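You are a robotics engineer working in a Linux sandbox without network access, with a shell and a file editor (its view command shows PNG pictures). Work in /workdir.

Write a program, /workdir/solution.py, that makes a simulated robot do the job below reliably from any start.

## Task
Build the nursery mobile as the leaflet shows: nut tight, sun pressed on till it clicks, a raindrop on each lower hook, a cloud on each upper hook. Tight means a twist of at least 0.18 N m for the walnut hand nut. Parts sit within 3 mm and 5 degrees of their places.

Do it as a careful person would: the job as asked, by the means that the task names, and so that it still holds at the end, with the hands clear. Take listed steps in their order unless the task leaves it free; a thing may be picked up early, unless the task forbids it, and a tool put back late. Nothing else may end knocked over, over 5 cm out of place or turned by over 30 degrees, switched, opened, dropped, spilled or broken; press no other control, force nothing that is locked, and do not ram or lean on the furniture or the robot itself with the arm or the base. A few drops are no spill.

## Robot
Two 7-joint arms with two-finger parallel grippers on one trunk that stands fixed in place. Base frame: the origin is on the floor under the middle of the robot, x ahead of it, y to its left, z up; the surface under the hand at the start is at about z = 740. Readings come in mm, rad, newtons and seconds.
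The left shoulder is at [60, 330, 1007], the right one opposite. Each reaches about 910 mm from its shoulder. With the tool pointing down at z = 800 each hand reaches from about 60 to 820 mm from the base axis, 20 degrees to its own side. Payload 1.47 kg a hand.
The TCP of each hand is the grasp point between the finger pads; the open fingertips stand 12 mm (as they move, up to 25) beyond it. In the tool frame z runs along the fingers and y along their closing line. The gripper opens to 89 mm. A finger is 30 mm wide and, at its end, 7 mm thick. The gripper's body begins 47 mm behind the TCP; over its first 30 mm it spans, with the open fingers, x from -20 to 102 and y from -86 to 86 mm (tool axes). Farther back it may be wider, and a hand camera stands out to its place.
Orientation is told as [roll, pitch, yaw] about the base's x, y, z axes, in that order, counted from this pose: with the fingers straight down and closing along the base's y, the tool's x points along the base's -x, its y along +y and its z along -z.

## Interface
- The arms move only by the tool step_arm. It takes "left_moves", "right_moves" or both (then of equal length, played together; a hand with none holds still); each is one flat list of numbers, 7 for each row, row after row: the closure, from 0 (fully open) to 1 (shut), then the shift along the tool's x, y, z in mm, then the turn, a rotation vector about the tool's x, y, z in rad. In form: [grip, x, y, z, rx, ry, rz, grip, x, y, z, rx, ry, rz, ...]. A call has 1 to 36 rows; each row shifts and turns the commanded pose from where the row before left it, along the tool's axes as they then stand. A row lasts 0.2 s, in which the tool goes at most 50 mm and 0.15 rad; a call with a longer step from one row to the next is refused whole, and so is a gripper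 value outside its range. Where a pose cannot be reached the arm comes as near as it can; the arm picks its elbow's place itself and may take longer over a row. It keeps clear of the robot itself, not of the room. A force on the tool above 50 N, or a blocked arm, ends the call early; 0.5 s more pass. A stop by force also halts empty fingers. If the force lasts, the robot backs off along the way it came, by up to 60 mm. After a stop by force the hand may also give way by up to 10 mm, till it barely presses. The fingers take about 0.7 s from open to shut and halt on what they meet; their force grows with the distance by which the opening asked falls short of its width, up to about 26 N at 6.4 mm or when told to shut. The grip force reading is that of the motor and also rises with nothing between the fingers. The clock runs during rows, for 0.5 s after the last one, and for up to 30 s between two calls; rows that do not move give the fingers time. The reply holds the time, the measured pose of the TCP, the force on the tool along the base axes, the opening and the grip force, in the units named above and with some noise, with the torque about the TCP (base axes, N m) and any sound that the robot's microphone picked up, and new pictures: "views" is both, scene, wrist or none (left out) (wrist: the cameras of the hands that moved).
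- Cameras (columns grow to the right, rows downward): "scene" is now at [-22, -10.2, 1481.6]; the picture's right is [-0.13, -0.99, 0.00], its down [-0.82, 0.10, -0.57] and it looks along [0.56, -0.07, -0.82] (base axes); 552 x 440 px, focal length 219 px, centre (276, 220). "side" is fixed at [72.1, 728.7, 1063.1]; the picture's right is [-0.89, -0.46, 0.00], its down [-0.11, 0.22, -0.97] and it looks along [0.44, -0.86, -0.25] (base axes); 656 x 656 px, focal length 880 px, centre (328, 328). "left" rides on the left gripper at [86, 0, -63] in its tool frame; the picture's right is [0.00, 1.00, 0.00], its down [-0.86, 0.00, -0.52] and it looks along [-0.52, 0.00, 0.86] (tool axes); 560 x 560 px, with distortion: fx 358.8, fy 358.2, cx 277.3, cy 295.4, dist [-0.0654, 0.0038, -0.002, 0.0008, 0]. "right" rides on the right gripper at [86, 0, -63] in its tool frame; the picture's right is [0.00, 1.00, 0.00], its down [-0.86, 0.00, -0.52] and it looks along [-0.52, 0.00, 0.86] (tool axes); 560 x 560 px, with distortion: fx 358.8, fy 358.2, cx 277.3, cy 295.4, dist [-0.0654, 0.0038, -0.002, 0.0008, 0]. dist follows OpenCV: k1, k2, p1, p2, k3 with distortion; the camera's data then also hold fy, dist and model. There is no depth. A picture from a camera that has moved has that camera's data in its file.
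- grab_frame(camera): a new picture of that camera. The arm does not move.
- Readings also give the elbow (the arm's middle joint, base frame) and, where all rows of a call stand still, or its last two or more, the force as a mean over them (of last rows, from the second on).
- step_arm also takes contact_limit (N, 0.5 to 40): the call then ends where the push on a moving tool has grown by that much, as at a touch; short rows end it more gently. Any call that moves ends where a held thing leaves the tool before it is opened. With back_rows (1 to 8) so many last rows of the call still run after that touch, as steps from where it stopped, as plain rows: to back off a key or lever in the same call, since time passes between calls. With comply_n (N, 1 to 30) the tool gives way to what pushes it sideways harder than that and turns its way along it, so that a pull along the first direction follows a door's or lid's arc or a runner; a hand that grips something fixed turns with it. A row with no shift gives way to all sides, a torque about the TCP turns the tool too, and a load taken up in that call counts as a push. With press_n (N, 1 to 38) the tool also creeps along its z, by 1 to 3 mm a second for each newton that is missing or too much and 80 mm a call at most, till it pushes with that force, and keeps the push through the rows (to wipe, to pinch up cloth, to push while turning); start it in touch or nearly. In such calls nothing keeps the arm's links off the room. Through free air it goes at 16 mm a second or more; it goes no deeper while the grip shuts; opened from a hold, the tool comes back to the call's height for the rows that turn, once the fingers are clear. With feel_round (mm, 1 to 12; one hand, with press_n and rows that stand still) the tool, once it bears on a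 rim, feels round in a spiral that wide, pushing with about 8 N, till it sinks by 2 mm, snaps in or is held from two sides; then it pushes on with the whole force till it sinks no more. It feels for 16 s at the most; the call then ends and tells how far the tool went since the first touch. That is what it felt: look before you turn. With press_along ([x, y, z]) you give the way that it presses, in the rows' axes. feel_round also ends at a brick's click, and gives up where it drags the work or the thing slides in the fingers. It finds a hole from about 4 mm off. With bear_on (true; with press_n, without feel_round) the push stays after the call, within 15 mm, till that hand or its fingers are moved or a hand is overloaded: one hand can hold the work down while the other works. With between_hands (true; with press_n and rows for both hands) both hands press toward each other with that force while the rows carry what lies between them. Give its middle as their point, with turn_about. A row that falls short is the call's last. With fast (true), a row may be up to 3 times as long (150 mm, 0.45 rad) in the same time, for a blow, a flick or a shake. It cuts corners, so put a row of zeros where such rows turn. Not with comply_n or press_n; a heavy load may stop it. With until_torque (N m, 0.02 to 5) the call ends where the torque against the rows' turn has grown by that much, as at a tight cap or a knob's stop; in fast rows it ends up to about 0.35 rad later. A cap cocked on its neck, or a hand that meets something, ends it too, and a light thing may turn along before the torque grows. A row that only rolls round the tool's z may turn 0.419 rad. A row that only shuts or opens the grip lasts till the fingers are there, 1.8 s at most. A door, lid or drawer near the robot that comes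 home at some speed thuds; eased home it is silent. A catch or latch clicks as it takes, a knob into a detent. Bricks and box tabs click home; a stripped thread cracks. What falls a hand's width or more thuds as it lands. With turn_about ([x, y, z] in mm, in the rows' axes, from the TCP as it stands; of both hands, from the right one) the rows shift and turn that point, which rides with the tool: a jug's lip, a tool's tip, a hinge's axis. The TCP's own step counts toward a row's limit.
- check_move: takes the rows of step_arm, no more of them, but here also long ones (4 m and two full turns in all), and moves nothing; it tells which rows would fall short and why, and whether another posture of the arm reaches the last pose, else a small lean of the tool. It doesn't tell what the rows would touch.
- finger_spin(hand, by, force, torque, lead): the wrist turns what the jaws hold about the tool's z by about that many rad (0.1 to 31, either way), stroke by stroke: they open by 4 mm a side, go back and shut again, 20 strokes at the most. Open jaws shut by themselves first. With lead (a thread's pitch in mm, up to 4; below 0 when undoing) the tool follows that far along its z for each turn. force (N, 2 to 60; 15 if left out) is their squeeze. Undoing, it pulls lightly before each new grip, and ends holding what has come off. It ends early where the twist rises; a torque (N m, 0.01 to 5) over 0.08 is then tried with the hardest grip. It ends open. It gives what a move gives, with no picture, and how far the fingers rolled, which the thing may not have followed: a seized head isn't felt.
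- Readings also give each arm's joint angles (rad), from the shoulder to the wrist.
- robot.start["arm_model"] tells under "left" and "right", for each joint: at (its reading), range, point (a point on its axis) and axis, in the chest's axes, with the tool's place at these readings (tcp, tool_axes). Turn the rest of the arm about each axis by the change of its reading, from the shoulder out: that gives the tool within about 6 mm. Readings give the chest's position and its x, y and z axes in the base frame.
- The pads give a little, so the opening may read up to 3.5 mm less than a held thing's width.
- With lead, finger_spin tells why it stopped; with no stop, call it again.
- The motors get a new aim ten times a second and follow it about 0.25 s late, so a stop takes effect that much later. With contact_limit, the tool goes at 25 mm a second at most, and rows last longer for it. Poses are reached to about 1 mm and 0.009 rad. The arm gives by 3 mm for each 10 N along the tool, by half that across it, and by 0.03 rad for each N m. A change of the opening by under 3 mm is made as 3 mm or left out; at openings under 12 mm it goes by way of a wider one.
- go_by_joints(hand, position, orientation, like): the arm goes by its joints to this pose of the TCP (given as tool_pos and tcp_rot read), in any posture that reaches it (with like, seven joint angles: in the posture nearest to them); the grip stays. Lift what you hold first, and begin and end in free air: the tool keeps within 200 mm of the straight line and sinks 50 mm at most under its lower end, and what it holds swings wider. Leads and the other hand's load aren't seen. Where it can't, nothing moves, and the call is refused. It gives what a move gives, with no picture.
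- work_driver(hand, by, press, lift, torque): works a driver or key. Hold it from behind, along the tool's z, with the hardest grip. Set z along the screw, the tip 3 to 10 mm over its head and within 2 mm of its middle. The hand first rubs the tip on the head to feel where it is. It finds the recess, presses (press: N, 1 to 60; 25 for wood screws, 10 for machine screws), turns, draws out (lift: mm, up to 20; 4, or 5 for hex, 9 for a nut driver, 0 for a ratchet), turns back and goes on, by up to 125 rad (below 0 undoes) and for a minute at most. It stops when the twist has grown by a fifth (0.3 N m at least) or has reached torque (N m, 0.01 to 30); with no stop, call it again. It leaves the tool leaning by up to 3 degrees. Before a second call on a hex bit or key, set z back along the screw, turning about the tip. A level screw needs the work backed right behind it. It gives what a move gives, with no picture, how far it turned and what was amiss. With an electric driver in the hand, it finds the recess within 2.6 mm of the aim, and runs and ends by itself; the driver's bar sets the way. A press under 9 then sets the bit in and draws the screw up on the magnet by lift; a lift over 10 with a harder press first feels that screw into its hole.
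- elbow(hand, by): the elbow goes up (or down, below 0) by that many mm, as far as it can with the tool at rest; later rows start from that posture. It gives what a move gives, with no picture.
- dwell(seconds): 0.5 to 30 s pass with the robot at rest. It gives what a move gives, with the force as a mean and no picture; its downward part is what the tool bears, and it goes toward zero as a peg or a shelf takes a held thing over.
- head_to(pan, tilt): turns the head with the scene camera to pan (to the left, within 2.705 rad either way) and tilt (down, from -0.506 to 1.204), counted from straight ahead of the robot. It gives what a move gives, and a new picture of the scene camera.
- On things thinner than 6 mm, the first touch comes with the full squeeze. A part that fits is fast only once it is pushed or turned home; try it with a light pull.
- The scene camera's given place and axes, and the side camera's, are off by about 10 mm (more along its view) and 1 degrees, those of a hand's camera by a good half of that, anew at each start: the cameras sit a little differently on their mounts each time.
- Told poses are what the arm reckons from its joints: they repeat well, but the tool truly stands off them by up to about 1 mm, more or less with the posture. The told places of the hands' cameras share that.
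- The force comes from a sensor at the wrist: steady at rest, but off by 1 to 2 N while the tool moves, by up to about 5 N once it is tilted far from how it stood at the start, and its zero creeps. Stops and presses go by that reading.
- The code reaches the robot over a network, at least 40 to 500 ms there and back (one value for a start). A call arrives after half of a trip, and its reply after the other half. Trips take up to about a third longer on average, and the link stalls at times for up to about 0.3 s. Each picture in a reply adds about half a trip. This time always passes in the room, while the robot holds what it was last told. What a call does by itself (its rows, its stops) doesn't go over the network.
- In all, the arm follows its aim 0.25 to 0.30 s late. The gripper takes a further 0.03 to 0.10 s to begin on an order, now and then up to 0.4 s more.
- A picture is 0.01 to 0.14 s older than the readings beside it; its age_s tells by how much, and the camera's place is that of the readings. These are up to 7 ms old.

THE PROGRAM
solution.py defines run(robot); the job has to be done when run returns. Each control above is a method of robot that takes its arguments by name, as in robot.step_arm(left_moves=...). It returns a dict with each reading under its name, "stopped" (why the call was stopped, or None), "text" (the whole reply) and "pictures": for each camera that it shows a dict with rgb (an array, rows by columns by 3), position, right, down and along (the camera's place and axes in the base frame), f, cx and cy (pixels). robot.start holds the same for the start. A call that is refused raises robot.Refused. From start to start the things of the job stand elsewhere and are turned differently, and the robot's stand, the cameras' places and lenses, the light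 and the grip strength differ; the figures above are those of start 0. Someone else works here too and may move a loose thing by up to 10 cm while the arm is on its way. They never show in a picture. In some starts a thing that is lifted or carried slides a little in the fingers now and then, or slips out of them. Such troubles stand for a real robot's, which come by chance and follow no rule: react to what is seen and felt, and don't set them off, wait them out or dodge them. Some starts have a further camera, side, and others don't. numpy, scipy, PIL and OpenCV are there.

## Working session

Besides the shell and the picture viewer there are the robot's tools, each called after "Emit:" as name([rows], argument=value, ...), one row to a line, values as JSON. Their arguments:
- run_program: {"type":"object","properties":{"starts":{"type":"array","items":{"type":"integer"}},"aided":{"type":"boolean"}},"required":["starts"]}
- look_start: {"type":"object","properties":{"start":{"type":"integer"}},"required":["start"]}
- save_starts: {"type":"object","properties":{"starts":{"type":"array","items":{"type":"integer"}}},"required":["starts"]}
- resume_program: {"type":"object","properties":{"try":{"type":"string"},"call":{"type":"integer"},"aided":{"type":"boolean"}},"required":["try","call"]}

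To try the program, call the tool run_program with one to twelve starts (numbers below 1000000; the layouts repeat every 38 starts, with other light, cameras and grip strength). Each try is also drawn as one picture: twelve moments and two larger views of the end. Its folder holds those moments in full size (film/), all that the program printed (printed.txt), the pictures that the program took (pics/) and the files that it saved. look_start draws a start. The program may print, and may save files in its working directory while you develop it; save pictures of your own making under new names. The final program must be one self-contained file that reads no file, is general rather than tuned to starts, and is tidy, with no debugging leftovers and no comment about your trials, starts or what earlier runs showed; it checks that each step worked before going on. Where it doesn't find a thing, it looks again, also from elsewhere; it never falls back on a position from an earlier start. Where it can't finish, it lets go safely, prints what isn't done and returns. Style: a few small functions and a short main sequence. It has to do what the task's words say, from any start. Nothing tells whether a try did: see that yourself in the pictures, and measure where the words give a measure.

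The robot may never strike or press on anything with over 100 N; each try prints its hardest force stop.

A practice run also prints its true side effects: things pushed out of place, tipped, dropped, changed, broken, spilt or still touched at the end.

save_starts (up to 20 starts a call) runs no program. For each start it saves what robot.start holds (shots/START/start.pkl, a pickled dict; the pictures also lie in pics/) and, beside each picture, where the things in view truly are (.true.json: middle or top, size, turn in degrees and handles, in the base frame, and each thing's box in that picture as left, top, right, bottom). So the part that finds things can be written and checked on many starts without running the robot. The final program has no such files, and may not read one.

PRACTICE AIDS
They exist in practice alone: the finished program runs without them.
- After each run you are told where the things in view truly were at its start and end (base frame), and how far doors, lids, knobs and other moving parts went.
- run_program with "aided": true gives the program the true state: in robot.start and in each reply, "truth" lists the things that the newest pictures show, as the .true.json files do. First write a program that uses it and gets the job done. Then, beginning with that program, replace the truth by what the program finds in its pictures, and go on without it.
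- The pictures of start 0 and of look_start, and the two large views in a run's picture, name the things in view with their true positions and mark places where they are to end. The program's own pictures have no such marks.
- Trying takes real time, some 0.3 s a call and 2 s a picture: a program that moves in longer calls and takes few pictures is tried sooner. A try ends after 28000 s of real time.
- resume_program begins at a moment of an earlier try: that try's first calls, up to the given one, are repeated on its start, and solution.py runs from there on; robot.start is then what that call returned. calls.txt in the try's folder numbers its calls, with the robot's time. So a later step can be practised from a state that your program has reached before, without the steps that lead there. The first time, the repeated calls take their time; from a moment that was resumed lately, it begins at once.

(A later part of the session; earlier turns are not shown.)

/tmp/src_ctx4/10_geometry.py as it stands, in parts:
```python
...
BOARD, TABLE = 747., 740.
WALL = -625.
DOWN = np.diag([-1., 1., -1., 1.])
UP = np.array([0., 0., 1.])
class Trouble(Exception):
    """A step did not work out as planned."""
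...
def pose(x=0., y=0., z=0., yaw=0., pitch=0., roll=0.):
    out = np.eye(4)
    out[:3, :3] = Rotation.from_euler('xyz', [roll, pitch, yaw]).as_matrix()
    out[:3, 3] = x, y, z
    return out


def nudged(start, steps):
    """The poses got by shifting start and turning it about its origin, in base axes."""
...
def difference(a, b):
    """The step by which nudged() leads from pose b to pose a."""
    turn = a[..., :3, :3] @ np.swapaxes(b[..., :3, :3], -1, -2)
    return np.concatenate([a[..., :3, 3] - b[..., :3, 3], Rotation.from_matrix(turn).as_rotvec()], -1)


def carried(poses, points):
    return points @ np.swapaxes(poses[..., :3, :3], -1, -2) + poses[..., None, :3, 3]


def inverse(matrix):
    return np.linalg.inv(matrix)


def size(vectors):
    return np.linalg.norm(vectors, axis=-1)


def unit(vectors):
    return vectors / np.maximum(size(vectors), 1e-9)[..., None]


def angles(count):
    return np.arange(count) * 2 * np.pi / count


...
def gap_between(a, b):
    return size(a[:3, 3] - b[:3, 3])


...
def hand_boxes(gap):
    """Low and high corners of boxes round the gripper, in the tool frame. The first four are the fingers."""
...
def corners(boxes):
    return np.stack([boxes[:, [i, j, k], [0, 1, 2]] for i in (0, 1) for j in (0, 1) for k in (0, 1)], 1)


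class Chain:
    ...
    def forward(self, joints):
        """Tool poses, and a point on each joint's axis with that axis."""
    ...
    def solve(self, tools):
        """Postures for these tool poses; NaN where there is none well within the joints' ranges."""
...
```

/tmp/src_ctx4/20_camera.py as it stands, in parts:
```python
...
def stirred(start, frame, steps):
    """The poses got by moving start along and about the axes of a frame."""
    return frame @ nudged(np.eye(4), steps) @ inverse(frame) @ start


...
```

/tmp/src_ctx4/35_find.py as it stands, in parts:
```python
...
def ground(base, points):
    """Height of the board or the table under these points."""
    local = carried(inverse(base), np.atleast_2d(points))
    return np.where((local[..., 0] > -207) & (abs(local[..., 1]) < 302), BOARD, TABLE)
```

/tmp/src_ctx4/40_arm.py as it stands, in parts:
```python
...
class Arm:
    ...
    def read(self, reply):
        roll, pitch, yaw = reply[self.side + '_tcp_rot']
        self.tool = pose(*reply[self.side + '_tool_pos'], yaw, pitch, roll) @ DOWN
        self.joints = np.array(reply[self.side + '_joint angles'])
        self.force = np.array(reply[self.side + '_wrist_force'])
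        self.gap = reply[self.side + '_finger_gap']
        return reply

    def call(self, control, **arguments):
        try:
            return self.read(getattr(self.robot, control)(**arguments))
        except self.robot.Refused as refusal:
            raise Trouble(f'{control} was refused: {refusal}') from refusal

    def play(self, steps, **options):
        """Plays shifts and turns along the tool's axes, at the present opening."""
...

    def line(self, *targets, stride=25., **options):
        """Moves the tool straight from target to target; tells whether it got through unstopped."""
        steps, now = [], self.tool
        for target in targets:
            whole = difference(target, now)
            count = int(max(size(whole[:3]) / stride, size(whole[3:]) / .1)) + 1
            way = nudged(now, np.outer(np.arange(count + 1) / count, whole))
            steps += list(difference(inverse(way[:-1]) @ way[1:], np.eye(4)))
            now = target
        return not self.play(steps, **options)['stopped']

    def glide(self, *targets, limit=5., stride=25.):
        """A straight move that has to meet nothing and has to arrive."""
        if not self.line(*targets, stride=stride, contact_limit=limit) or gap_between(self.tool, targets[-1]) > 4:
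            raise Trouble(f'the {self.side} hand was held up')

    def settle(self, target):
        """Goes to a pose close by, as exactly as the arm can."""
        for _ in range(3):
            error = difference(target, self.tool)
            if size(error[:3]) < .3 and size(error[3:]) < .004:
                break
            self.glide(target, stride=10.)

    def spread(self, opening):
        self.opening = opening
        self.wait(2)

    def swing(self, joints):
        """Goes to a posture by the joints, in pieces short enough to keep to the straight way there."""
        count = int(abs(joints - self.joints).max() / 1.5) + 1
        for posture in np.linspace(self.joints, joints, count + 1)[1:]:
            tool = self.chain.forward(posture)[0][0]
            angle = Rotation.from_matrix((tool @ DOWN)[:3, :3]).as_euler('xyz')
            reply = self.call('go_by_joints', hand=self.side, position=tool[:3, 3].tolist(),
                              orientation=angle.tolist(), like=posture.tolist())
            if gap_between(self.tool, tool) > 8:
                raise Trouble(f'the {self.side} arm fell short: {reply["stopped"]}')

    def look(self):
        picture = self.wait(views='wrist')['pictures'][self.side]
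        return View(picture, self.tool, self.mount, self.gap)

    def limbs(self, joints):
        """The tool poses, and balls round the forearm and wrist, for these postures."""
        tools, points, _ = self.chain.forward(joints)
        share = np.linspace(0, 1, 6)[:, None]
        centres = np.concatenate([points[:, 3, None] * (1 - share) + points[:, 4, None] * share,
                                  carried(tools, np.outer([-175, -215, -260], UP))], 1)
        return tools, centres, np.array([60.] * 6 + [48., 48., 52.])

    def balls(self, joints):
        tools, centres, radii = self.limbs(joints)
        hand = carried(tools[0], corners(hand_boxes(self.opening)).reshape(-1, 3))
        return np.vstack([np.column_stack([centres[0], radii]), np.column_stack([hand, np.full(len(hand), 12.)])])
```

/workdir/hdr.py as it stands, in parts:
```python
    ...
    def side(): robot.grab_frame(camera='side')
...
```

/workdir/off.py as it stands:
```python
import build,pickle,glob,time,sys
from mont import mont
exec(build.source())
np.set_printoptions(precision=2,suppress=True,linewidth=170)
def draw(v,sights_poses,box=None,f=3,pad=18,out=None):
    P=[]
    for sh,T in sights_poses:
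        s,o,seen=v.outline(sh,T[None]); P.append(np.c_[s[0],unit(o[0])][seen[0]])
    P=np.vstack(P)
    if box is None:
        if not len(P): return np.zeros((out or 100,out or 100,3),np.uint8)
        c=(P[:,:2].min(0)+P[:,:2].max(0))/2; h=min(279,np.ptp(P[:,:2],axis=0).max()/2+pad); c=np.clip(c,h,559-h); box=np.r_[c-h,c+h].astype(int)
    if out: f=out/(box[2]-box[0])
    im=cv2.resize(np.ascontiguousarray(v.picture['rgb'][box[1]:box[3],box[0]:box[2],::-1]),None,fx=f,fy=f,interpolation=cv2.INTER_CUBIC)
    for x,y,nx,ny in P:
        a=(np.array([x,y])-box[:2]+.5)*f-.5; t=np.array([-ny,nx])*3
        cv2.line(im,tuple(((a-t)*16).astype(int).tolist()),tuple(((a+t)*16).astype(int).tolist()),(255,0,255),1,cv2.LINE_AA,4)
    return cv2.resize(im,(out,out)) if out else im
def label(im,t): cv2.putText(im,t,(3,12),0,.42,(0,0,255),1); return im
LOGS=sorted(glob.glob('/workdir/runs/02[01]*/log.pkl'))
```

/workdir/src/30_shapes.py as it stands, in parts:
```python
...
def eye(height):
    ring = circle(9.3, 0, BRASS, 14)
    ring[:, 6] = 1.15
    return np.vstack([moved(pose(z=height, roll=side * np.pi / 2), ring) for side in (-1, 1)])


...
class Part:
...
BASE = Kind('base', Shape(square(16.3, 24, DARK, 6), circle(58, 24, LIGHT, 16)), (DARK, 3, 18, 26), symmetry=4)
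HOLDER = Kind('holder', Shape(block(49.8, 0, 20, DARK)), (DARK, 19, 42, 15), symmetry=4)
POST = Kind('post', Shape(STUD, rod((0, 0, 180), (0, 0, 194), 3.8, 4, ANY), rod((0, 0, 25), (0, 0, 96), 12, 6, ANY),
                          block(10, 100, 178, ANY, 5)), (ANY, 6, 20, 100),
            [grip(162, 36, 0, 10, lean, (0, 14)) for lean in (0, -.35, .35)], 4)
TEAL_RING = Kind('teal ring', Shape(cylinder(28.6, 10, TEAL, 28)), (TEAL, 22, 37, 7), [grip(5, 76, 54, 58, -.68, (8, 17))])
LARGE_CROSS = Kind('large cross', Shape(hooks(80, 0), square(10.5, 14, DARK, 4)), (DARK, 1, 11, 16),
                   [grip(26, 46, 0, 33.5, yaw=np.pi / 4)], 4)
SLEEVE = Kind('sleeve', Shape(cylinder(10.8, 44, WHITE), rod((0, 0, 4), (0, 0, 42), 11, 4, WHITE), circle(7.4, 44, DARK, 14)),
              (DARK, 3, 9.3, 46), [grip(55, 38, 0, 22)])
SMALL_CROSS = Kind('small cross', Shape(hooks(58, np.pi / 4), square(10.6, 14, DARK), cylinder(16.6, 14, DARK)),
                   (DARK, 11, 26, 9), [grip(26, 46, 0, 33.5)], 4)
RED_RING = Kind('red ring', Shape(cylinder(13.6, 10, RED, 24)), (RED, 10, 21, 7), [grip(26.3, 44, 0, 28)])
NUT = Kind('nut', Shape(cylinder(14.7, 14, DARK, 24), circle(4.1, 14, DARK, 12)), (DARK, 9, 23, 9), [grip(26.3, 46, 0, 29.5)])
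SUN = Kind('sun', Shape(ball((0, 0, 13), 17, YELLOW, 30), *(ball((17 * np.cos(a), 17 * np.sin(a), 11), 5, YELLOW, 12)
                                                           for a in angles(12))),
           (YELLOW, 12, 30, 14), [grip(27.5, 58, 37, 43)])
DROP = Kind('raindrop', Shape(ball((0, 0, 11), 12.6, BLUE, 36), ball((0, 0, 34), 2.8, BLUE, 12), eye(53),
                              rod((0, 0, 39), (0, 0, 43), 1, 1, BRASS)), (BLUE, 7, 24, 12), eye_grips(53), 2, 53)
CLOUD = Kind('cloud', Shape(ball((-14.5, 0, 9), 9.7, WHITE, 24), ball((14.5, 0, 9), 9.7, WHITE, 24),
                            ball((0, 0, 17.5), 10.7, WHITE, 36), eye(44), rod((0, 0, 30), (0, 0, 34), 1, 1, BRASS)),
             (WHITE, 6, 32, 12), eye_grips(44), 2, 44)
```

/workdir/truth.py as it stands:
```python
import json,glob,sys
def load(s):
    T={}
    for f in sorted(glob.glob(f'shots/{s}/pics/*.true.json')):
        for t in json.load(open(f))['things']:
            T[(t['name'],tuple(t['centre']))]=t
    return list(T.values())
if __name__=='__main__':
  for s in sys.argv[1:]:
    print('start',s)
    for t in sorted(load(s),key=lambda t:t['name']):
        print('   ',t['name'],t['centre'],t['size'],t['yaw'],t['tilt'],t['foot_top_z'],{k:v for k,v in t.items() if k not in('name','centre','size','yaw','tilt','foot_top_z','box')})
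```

View /workdir/v/a.png

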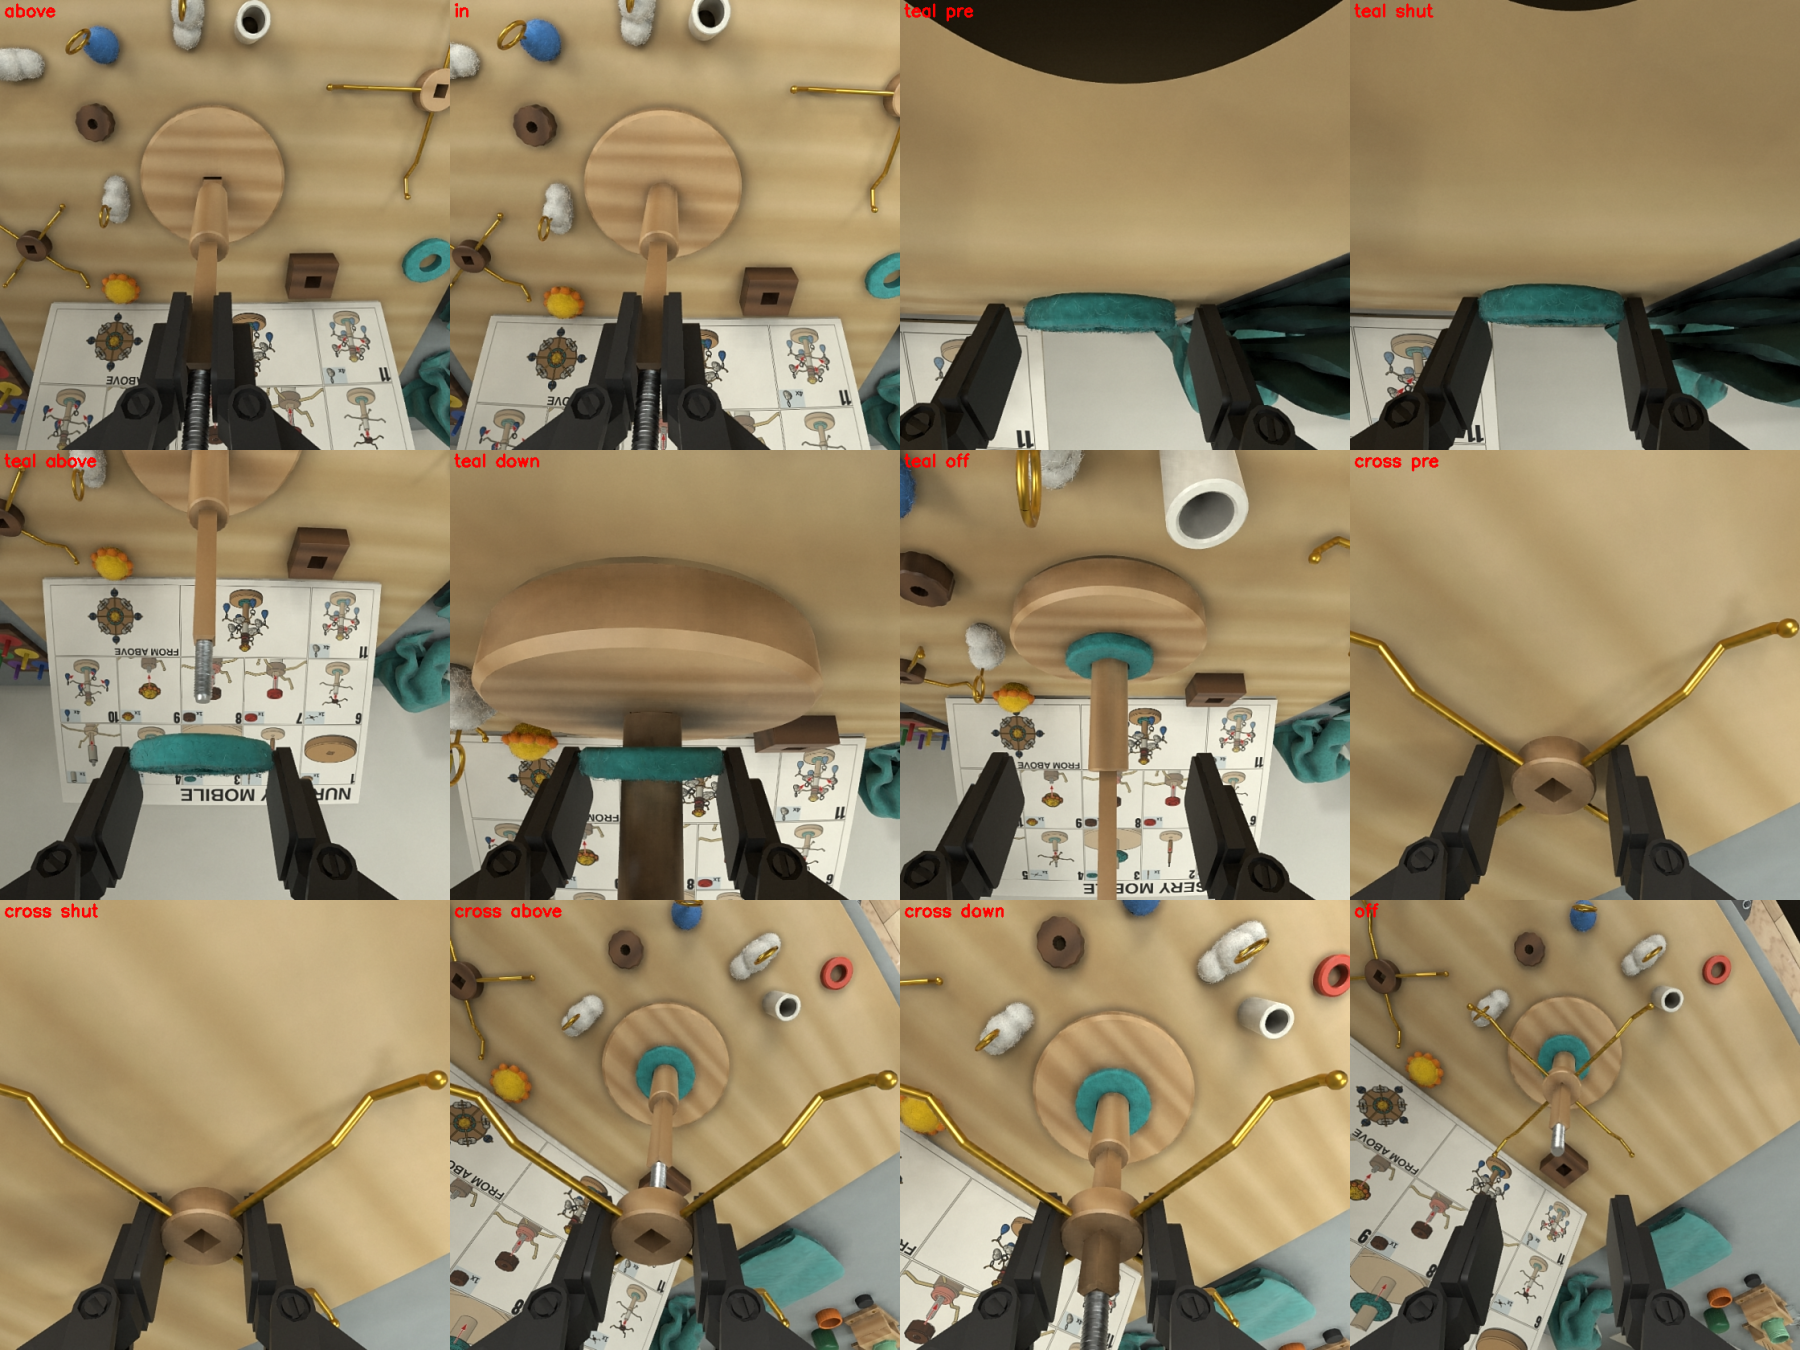

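```bash
cd /workdir && sed -i 's/\[grip(5, 76, 54, 58, -.68, (8, 17))\]/[grip(5, 78, 55, 58, -.68, (10.5, 20))]/' src/30_shapes.py && cat > src/50_plan.py <<'E'


# ---------------------------------------------------------------- finding room

ENOUGH, PLENTY = 5., 16.


def fixtures():
    """Balls round the leaflet, the spools, the cloth and the window sill, in the frame of the work place."""
    leaflet = [(173 + 145 * up, y, 265 * up - 7, 16) for up in np.linspace(0, 1, 14) for y in range(-210, 211, 21)]
    spools = [(x, y, 18, 26) for x in range(105, 300, 40) for y in (-345, -400)]
    cloth = [(x, y, -5, 35) for x in range(0, 300, 50) for y in (345, 395)]
    sill = [(x, WALL, 215, 35) for x in range(-800, -360, 40)]
    return np.array(leaflet + spools + cloth + sill)


def placed(where, balls):
    return np.column_stack([carried(where, balls[:, :3]), balls[:, 3]])


def bounds(balls):
    return np.array([(balls[:, :3] - balls[:, 3:]).min(0), (balls[:, :3] + balls[:, 3:]).max(0)])


def from_above(goals, height=80.):
    """For each goal, the way straight down to it."""
    goals = np.reshape(goals, (-1, 4, 4))
    return np.stack([pose(z=height) @ goals, goals], 1)


def alike(kind):
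    """The turns about its upright axis that leave a thing of this kind as it was."""
    return np.array([pose(yaw=yaw) for yaw in angles(kind.symmetry or 16)])


@dataclass(eq=False)
class Plan:
    """Which arm takes a part with which grip from which of its like poses, and the way that it brings it along."""
    worth: float
    arm: Arm
    part: Part
    grip: Grip
    start: np.ndarray
    way: np.ndarray


class Cell:
    """The two arms, and what is known of the things round them."""

    def __init__(self, robot):
        self.arms = [Arm(robot, 'left'), Arm(robot, 'right')]
        self.frame, self.base, self.holder = None, Part(BASE, mounted=True), Part(HOLDER)
        self.parts = [Part(kind) for kind in (*STACK, *[DROP, CLOUD] * 4)]

    def other(self, arm):
        return self.arms[arm is self.arms[0]]

    def first(self, kind):
        return next(part for part in self.parts if part.kind is kind)

    def loose(self, *kinds):
        """The parts, of these kinds or of all, that are known to lie about."""
        return [part for part in self.parts if part.pose is not None and not part.mounted
                and (part.kind in kinds or not kinds) and not any(arm.load is part for arm in self.arms)]

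    def mobile(self):
        return [part for part in (self.base, *self.parts) if part.mounted]

    def obstacles(self, *without, extra=()):
        things = [part for part in (*self.loose(), *self.mobile(), self.holder, *extra)
                  if part.pose is not None and part not in without]
        columns = [(*arm.chain.point[0, :2], z, 70) for arm in self.arms for z in range(780, 1050, 60)]
        return np.vstack([placed(self.frame, fixtures()), columns,
                          *(placed(part.pose, part.kind.shape.balls) for part in things)])

    def clearance(self, arm, joints, balls, opening, load=None):
        """For each posture, the least room round the hand, arm and load. The fingers may come a little nearer."""
        joints = np.atleast_2d(joints)
        good, room = ~np.isnan(joints[:, 0]), np.full(len(joints), -np.inf)
        if not good.any():
            return room
        tools, centres, radii = arm.limbs(joints[good])
        hand = hand_boxes(opening) if load is None else np.concatenate([hand_boxes(opening), load[None]])
        nearest = cdist(centres.reshape(-1, 3), balls[:, :3]) - balls[:, 3]
        gaps = [(nearest.min(1).reshape(len(tools), -1) - radii).min(1)]
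        rows, columns = np.nonzero(cdist(carried(tools, -50 * UP[None])[:, 0], balls[:, :3]) - balls[:, 3] < 175)
        local = np.einsum('ni,nij->nj', balls[columns, :3] - tools[rows, :3, 3], tools[rows, :3, :3])
        for number, (low, high) in enumerate(hand):
            outside = size(np.maximum(np.maximum(low - local, local - high), 0)) - balls[columns, 3]
            np.minimum.at(gaps[0], rows, outside + 3 * (number < 4))
        body = carried(tools, corners(hand[4:9]).reshape(-1, 3))
        gaps.append((body[..., 2] - ground(self.frame, body)).min(1) + 6)
        gaps.append((centres[..., 2] - radii).min(1) - BOARD)
        gaps.append((carried(inverse(self.frame), centres)[..., 1] - radii).min(1) - WALL)
        room[good] = np.min(gaps, 0)
        return room

    def rooms(self, arm, ways, grips, balls):
        """The room that each grip has on each way of a part, and on the empty hand's way to and from its end."""
        tools = np.array([ways @ grip.tool for grip in grips])
        tools = np.concatenate([tools[:, :, -1:] @ [pose(z=-80), pose(z=-35)], tools], 2)
        joints = arm.chain.solve(tools)
        room = self.clearance(arm, joints, balls, grips[0].wide).reshape(tools.shape[:3]).min(2)
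        joints = joints.reshape(*tools.shape[:3], 7)
        tips = carried(tools[:, :, -1], corners(hand_boxes(grips[0].width)[:2]).reshape(-1, 3))
        fit = (np.ptp(joints, axis=2).max(2) < 1.2) & ((tips[..., 2] - ground(self.frame, tips)).min(2) > -1.5)
        return np.where(fit, np.minimum(room, PLENTY) - .3 * abs(joints[:, :, -1, 6]), -np.inf)

    def plan(self, part, ways, balls, grips=None, extra=()):
        """The best plan to bring a part along one of these ways, on which the balls stand."""
        grips, starts = grips or part.kind.grips, part.pose @ alike(part.kind)
        ways = np.concatenate([ways @ turn for turn in alike(part.kind)])
        plans = []
        for arm in self.arms:
            if arm.load is not None:
                continue
            giver = [self.other(arm).balls()] if self.other(arm).load is part else []
            taking = self.rooms(arm, from_above(starts), grips, np.vstack([self.obstacles(part, extra=extra), *giver]))
            bringing = self.rooms(arm, ways, grips, balls)
            for rank, (grip, take, bring) in enumerate(zip(grips, taking, bringing)):
                worth = min(take.max(), bring.max()) + .1 * (take.max() + bring.max() - 2 * PLENTY) - .15 * rank
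                plans.append(Plan(worth, arm, part, grip, starts[take.argmax()], ways[bring.argmax()]))
        return max(plans, key=lambda plan: plan.worth)

    def travel(self, arm, tool):
        """Takes the hand to a pose, by way of raised postures where the direct way is not free."""
        balls = np.vstack([self.obstacles(), self.other(arm).balls()])
        load = arm.load and bounds(placed(arm.hold, arm.load.kind.shape.balls))
        ends = np.array([arm.joints, arm.chain.solve(tool)[0]])
        if np.isnan(ends).any():
            raise Trouble(f'the {arm.side} hand cannot reach there')

        def room(a, b):
            way = np.linspace(a, b, int(abs(a - b).max() / .05) + 3)
            heights = arm.chain.forward(way)[0][:, 2, 3]
            if heights.min() < min(heights[0], heights[-1], 900) - 3:
                return -np.inf
            return self.clearance(arm, way, balls, arm.opening, load).min()

        needs = np.minimum(self.clearance(arm, ends, balls, arm.opening, load) * .8 - 1, 18)
        if room(*ends) > 18 or (gap_between(arm.tool, tool) < 60 and room(*ends) > needs.min()):
            return arm.swing(ends[1])
        stops = [[end] + [stop for stop in self.raised(arm, end) if room(end, stop) > need]
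                 for end, need in zip(ends, needs)]
        routes = sorted(((a, b) for a in stops[0] for b in stops[1]),
                        key=lambda way: size(np.diff([ends[0], *way, ends[1]], axis=0)).sum())
        for need in (18, 10, needs.min()):
            for route in routes:
                if room(*route) > need:
                    return arm.swing(*route, ends[1])
        raise Trouble(f'no free way for the {arm.side} arm')

    def raised(self, arm, joints):
        tool = arm.chain.forward(joints)[0][0]
        inward, outward = unit(np.array([arm.chain.point[0] - tool[:3, 3], tool[:3, 3] - self.base.pose[:3, 3]])
                               * [1, 1, 0])
        shifts = [up * UP + aside for up in (40, 100, 170, 260) for aside in (0, 90 * inward, 70 * outward)]
        postures = arm.chain.solve([pose(*shift) @ tool for shift in shifts])
        return postures[abs(postures - joints).max(1) < 1.5]

    def park(self, arm):
        if gap_between(arm.tool, arm.rest) > 10:
            self.travel(arm, arm.rest)

    def take_over(self, arm):
        """Makes this arm the working one."""
        if self.other(arm).load is None:
            self.park(self.other(arm))

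    def viewpoint(self, arm, target, distance):
        """The handiest tool pose with a steep view of a point, and its worth."""
        sight = unit(np.array([0, -.16, 1])) * distance
        tools = np.array([pose(yaw=yaw, pitch=pitch) @ DOWN for yaw in angles(12) for pitch in (0, .3)])
        tools[:, :3, 3] = target - carried(tools @ arm.mount, sight[None])[:, 0]
        joints = arm.chain.solve(tools)
        worth = np.minimum(self.clearance(arm, joints, self.obstacles(), arm.opening), 30)
        worth -= 4 * np.nan_to_num(size(joints - arm.joints))
        return tools[np.argmax(worth)], worth.max()

    def look_at(self, arm, target, distance):
        self.take_over(arm)
        self.travel(arm, self.viewpoint(arm, target, distance)[0])
        return arm.look()

    def look_twice(self, arm, tool, axis):
        """Takes the hand to a pose, with a picture from there and one from farther round an upright axis."""
        turned = stirred(tool, pose(*axis), np.outer([1.3, -1.3, .9, -.9, .5, -.5], [0, 0, 0, 0, 0, 1]))
        joints = arm.chain.solve([tool, *turned])
        room = self.clearance(arm, joints[1:], self.obstacles(), arm.opening)
        views = []
        for place in (*turned[(room > 15) & (abs(joints[1:] - joints[0]).max(1) < 2)][:1], tool):
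            self.travel(arm, place)
            views.append(arm.look())
        return views
E
python - <<'E'
p='/workdir/src/40_arm.py'; s=open(p).read()
a=s.index('    def line(self'); b=s.index('    def settle')
s=s[:a]+'''    def line(self, *targets, stride=25., **options):
        """Moves the tool straight from target to target; tells why it was stopped, if it was."""
        steps, now = [], self.tool
        for target in targets:
            whole = difference(target, now)
            count = int(max(size(whole[:3]) / stride, size(whole[3:]) / .1)) + 1
            way = nudged(now, np.outer(np.arange(count + 1) / count, whole))
            steps += list(difference(inverse(way[:-1]) @ way[1:], np.eye(4)))
            now = target
        return self.play(steps, **options)['stopped']

    def reach(self, target, limit, stride):
        """Moves straight on till the tool is there or touches something. Whether the load is held is seen later."""
        for _ in range(4):
            stopped = self.line(target, stride=stride, contact_limit=limit)
            if not stopped or 'left the tool' not in stopped:
                break
        return not stopped

    def glide(self, *targets, limit=5., stride=25.):
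        """Straight moves that have to meet nothing and have to arrive."""
        for target in targets:
            self.reach(target, limit, stride)
            if gap_between(self.tool, target) > 3:
                raise Trouble(f'the {self.side} hand was held up')

'''+s[b:]
a=s.index('    def swing(self'); b=s.index('    def look(self')
s=s[:a]+'''    def swing(self, *postures):
        """Goes from posture to posture by the joints, in pieces short enough to keep to the straight way."""
        for goal in postures:
            count = int(np.ceil(abs(goal - self.joints).max() / 1.5 - .01))
            for posture in np.linspace(self.joints, goal, count + 1)[1:]:
                tool = self.chain.forward(posture)[0][0]
                angle = Rotation.from_matrix((tool @ DOWN)[:3, :3]).as_euler('xyz')
                for _ in range(2):
                    reply = self.call('go_by_joints', hand=self.side, position=tool[:3, 3].tolist(),
                                      orientation=angle.tolist(), like=posture.tolist())
                    if 'left the tool' not in (reply['stopped'] or ''):
                        break
                if gap_between(self.tool, tool) > 8:
                    raise Trouble(f'the {self.side} arm fell short: {reply["stopped"]}')

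'''+s[b:]
a=s.index('    def balls(self')
s=s[:a]+'''    def balls(self):
        """Balls round the arm and hand as they stand."""
        _, centres, radii = self.limbs(self.joints)
        boxes = corners(hand_boxes(self.opening))
        hand = carried(self.tool, np.unique((boxes[:, None] + boxes[:, :, None]).reshape(-1, 3) / 2, axis=0))
        return np.vstack([np.column_stack([centres[0], radii]), np.column_stack([hand, np.full(len(hand), 2.)])])
'''
open(p,'w').write(s)
p='/workdir/src/30_shapes.py'; s=open(p).read()
s+='''
# The parts of the stack in the leaflet's order, with the heights over the post's foot where each is let go and ends.
STACK = {POST: (0, 0), TEAL_RING: (20, 20), LARGE_CROSS: (142, 98), SLEEVE: (112, 112), SMALL_CROSS: (156, 156),
         RED_RING: (170, 170), NUT: (187.2, 180), SUN: (199.4, 198)}
# For each sort of ornament: its cross, the distance of the hooks' dips from the post, and the first hook's bearing.
HOOKS = {DROP: (LARGE_CROSS, 80, 0), CLOUD: (SMALL_CROSS, 58, np.pi / 4)}
'''
open(p,'w').write(s)
E
cat > p1.py <<'E'
from off import *
from truth import load
NAMES={'blue felt raindrop':DROP,'white felt cloud':CLOUD,'teal felt ring':TEAL_RING,'red spacer ring':RED_RING,'yellow felt sun':SUN,'mobile post':POST,'large hook cross':LARGE_CROSS,'small hook cross':SMALL_CROSS,'white spacer sleeve':SLEEVE,'walnut hand nut':NUT}
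S0=pickle.load(open('shots/0/start.pkl','rb'))
class Rb: start=S0
def make(s):
    cell=Cell(Rb); T=load(s)
    b=np.array([t for t in T if t['name']=='mobile post'][0]['centre'][:2])-[118,107]
    cell.frame=cell.base.pose=pose(*b,747,-.024); cell.holder.pose=pose(*(b+[118,107]),747,-.024)
    for t in T:
        k=NAMES[t['name']]; p=next(p for p in cell.parts if p.kind is k and p.pose is None)
        p.pose=pose(*t['centre'][:2],t['foot_top_z'][0] if t['tilt']<3 else 744,np.radians(t['yaw'])); p.tilt=t['tilt']
        if k is SMALL_CROSS: p.pose[2,3]=747
        if t['tilt']>45: p.pose=pose(*t['centre'])@pose(roll=np.radians(t['tilt']))@pose(z=-30)
        elif t['tilt']>3: p.pose[2,3]=747
    return cell
def hook_ways(cross,kind):
    _,r,a=HOOKS[kind]
    return np.array([[cross@pose(yaw=a+t)@pose(r+dr,0,-1+dz-kind.eye,np.pi/2) for dr,dz in((50,49),(45,17),(15,16),(11,10),(0,0))] for t in angles(4)])
if __name__=='__main__':
  for s in map(int,sys.argv[1:]):
    cell=make(s); t0=time.time(); out=[]
    post=cell.base.pose@pose(z=4)
    for k,(rel,end) in STACK.items():
        p=cell.first(k)
        pl=cell.plan(p,from_above(post@pose(z=rel),80 if k is POST else 252-rel),cell.obstacles(p,*cell.mobile()))
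        out.append(f'{k.name[:5]}:{pl.arm.side[0]}{pl.worth:.0f}'); p.pose=post@pose(z=end); p.mounted=True
    print(s,cell.frame[:2,3],' '.join(out),round(time.time()-t0,1))
    for k in (DROP,CLOUD):
        W=hook_ways(cell.first(HOOKS[k][0]).pose,k)
        B=cell.obstacles(*cell.loose(k))
        print('   ',k.name,'hooks',' '.join('/'.join('%.0f'%max(-9,cell.rooms(a,np.concatenate([w[None]@t for t in alike(k)]),k.grips,B).max()) for a in cell.arms) for w in W),end='   parts ')
        for p in cell.loose(k):
            print('lying' if p.tilt>45 else '/'.join('%.0f'%max(-9,cell.rooms(a,from_above(p.pose@alike(k)),k.grips,cell.obstacles(p)).max()) for a in cell.arms)+'(r%d)'%size(p.pose[:2,3]-post[:2,3]),end=' ')
        print()
E
python p1.py 0 20 7 24
```

```text
0 [460.  -8.] post:l16 teal :l6 large:r16 sleev:l7 small:r16 red r:r16 nut:r-4 sun:l13 0.8
    raindrop hooks 6/6 16/16 16/16 16/16   parts 16/16(r138) lying 16/16(r237) 16/16(r357) 
    cloud hooks 16/16 16/16 16/16 16/16   parts 16/16(r189) 16/16(r261) 14/10(r131) 0/0(r97) 
20 [610.  42.] post:l15 teal :l6 large:l16 sleev:l16 small:l-inf red r:l-4 nut:l16 sun:l-inf 0.7
    raindrop hooks -9/-9 16/-9 15/15 14/16   parts 16/16(r185) 16/16(r170) 16/16(r158) lying 
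    cloud hooks 16/-6 16/16 16/16 -1/14   parts 16/15(r118) 16/16(r240) 16/16(r200) 16/16(r270) 
7 [410. -58.] post:r16 teal :r6 large:l16 sleev:r16 small:r16 red r:l16 nut:l16 sun:l7 0.8
    raindrop hooks 6/6 16/16 16/16 16/16   parts 7/7(r133) 16/16(r175) 9/9(r113) 16/16(r241) 
    cloud hooks 16/16 16/16 16/16 16/16   parts -9/16(r327) 16/16(r364) -1/13(r131) 16/16(r303) 
24 [460. 142.] post:l16 teal :l-2 large:l16 sleev:l16 small:r16 red r:r9 nut:l13 sun:r-5 0.8
    raindrop hooks 6/3 16/-9 15/16 16/16   parts 16/16(r275) 16/16(r338) 16/16(r195) lying 
    cloud hooks 16/-6 16/16 16/16 16/16   parts 16/16(r157) 16/16(r228) 16/16(r330) lying 
```

```bash
cd /workdir && tail -25 runs/018_start0/solution.py; grep -v "^ *$" runs/018_start0/printed.txt | cut -c1-200 | tail -40; grep -l finger_spin runs/*/solution.py; tail -22 runs/017_start0/solution.py
```

```text
import os,sys,pickle
def run(robot):
    sys.path.insert(0,'/workdir')
    from hdr import setup,rot,np,Rot
    L,R,say,snap,side,G=setup(robot)
    R.grip=G(37); p=R.p.copy(); Rv=rot([0,0,-.4]); off=p[2]-950.4
    R.go([p[0],p[1],963+off],Rv,step=3); R.set(1); snap(R,'shut')
    R.go([p[0],p[1],945+off],Rv,step=1,contact_limit=1.5); say(R,'down'); print(R.p[2]-off)
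    R.go([p[0],p[1],963+off],Rv,step=3); R.go([p[0]+1.5,p[1]-1,960+off],Rv,step=3); R.go([p[0]+1.5,p[1]-1,945+off],Rv,step=1,contact_limit=1.5); say(R,'down off'); print(R.p[2]-off)
    R.set(1,8,press_n=20,feel_round=3); say(R,'feel'); print(R.p[2]-off); print(R.r['text'][-300:],[k for k in R.r if not k.startswith(('left','right'))])
    R.set(1,5,press_n=25); say(R,'press'); print(R.p[2]-off)
    R.set(G(56)); snap(R,'open'); R.go(R.p+[0,0,60]); side()
shut 465.4 p [462.1  -8.7 990. ] rot [-0.002, -0.002, -0.4] F [ 0.2 -0.8 -0.2] M [0.14 0.02 0.02] gap 22.8 23.6 []
STOP stopped in row 6 (right hand): the force on the tool changed by as much as was asked; the commanded pose now lies on the row's line, as far along as the tool got
down 467.3 p [461.5  -8.8 986.2] rot [-0.002, -0.002, -0.4] F [ 0.3 -0.7  0.3] M [0.14 0.02 0.03] gap 23.1 24.3 ["stopped in row 6 (right hand): the force on the tool changed by as much as was asked; 
958.6
STOP stopped in row 3 (right hand): the force on the tool changed by as much as was asked; the commanded pose now lies on the row's line, as far along as the tool got
down off 470.7 p [463.6  -9.9 986.3] rot [-0.002, -0.002, -0.4] F [ 0.2 -0.7  0.4] M [0.13 0.02 0.02] gap 23.1 24.3 ["stopped in row 3 (right hand): the force on the tool changed by as much as was ask
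958.6999999999999
feel 487.9 p [464.8 -11.4 986.5] rot [0.011, -0.009, -0.414] F [-0.3 -0.4  8.4] M [0.15 0.04 0.02] gap 23.1 25.0 ['the right tool went since the first touch: [0.4, -2.0, 0.0]']
958.9
bout the tool's z of: [5.061, -1.047]
the right tool went since the first touch: [0.4, -2.0, 0.0]
chest position: [-0.2, 0.1, 1007.0]
chest axes: [[1.0, 0.0, 0.0002], [0.0, 1.0, 0.0], [-0.0002, 0.0, 1.0]]
head pan, tilt: [-0.127, 0.97]
hardest press of base, trunk or arm so far: 47 N
stops so far: 2 ['stopped', 'text', 'time', 'the right tool went since the first touch', 'chest position', 'chest axes', 'head pan, tilt', 'hardest press of base, trunk or arm so far', 'stops so far',
press 489.6 p [466.8  -9.  986.2] rot [0.021, -0.014, -0.405] F [-0.9 -1.1 25.3] M [0.14 0.11 0.01] gap 23.1 24.0 []
958.6
open 492.3 p [467.3  -9.1 985.9] rot [0.021, -0.014, -0.403] F [ 0.1 -0.6 -0.1] M [0.12 0.01 0.02] gap 55.6 0.1 []
runs/009_start0/solution.py
runs/010_start0/solution.py
runs/012_start0/solution.py
import os,sys,pickle
def run(robot):
    sys.path.insert(0,'/workdir')
    from hdr import setup,rot,np,Rot
    L,R,say,snap,side,G=setup(robot)
    bx,by,ya=462,-9.7,np.radians(-4)
    L.grip=1; R.grip=G(44); L.jgo([350,330,1100],rot([0,0,0.4]),0); L=R
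    Rv=rot([0,0,-.4]); L.jgo([589,-122,1030],Rv,0); L.set(G(56)); L.go([589,-122,850],Rv); snap(L,'sun high'); L.go([589,-122,775],Rv,step=4,contact_limit=3); snap(L,'sun pre')
    for g in (46,43,40,37):
        L.set(G(g),2); say(L,'grip')
    snap(L,'shut'); off=L.p-[589,-122,747]; b=np.array([bx,by,0])+off
    L.go([589,-122,1010],step=20); L.go(b+[0,0,985],Rv,step=20); L.go(b+[0,0,963],Rv); snap(L,'sun above'); side()
    for dx,dy in ((0,0),(1.5,0),(-1.5,0),(0,1.5),(0,-1.5),(1.5,1.5),(-1.5,1.5),(1.5,-1.5),(-1.5,-1.5)):
        L.go(b+[dx,dy,961],Rv); L.go(b+[dx,dy,945],step=1,contact_limit=1.2); print(dx,dy,'bottom',L.p-off,L.F,L.r['right_grasp_force'])
        if (L.p-off)[2]<955.5: break
    snap(L,'end'); side()
```

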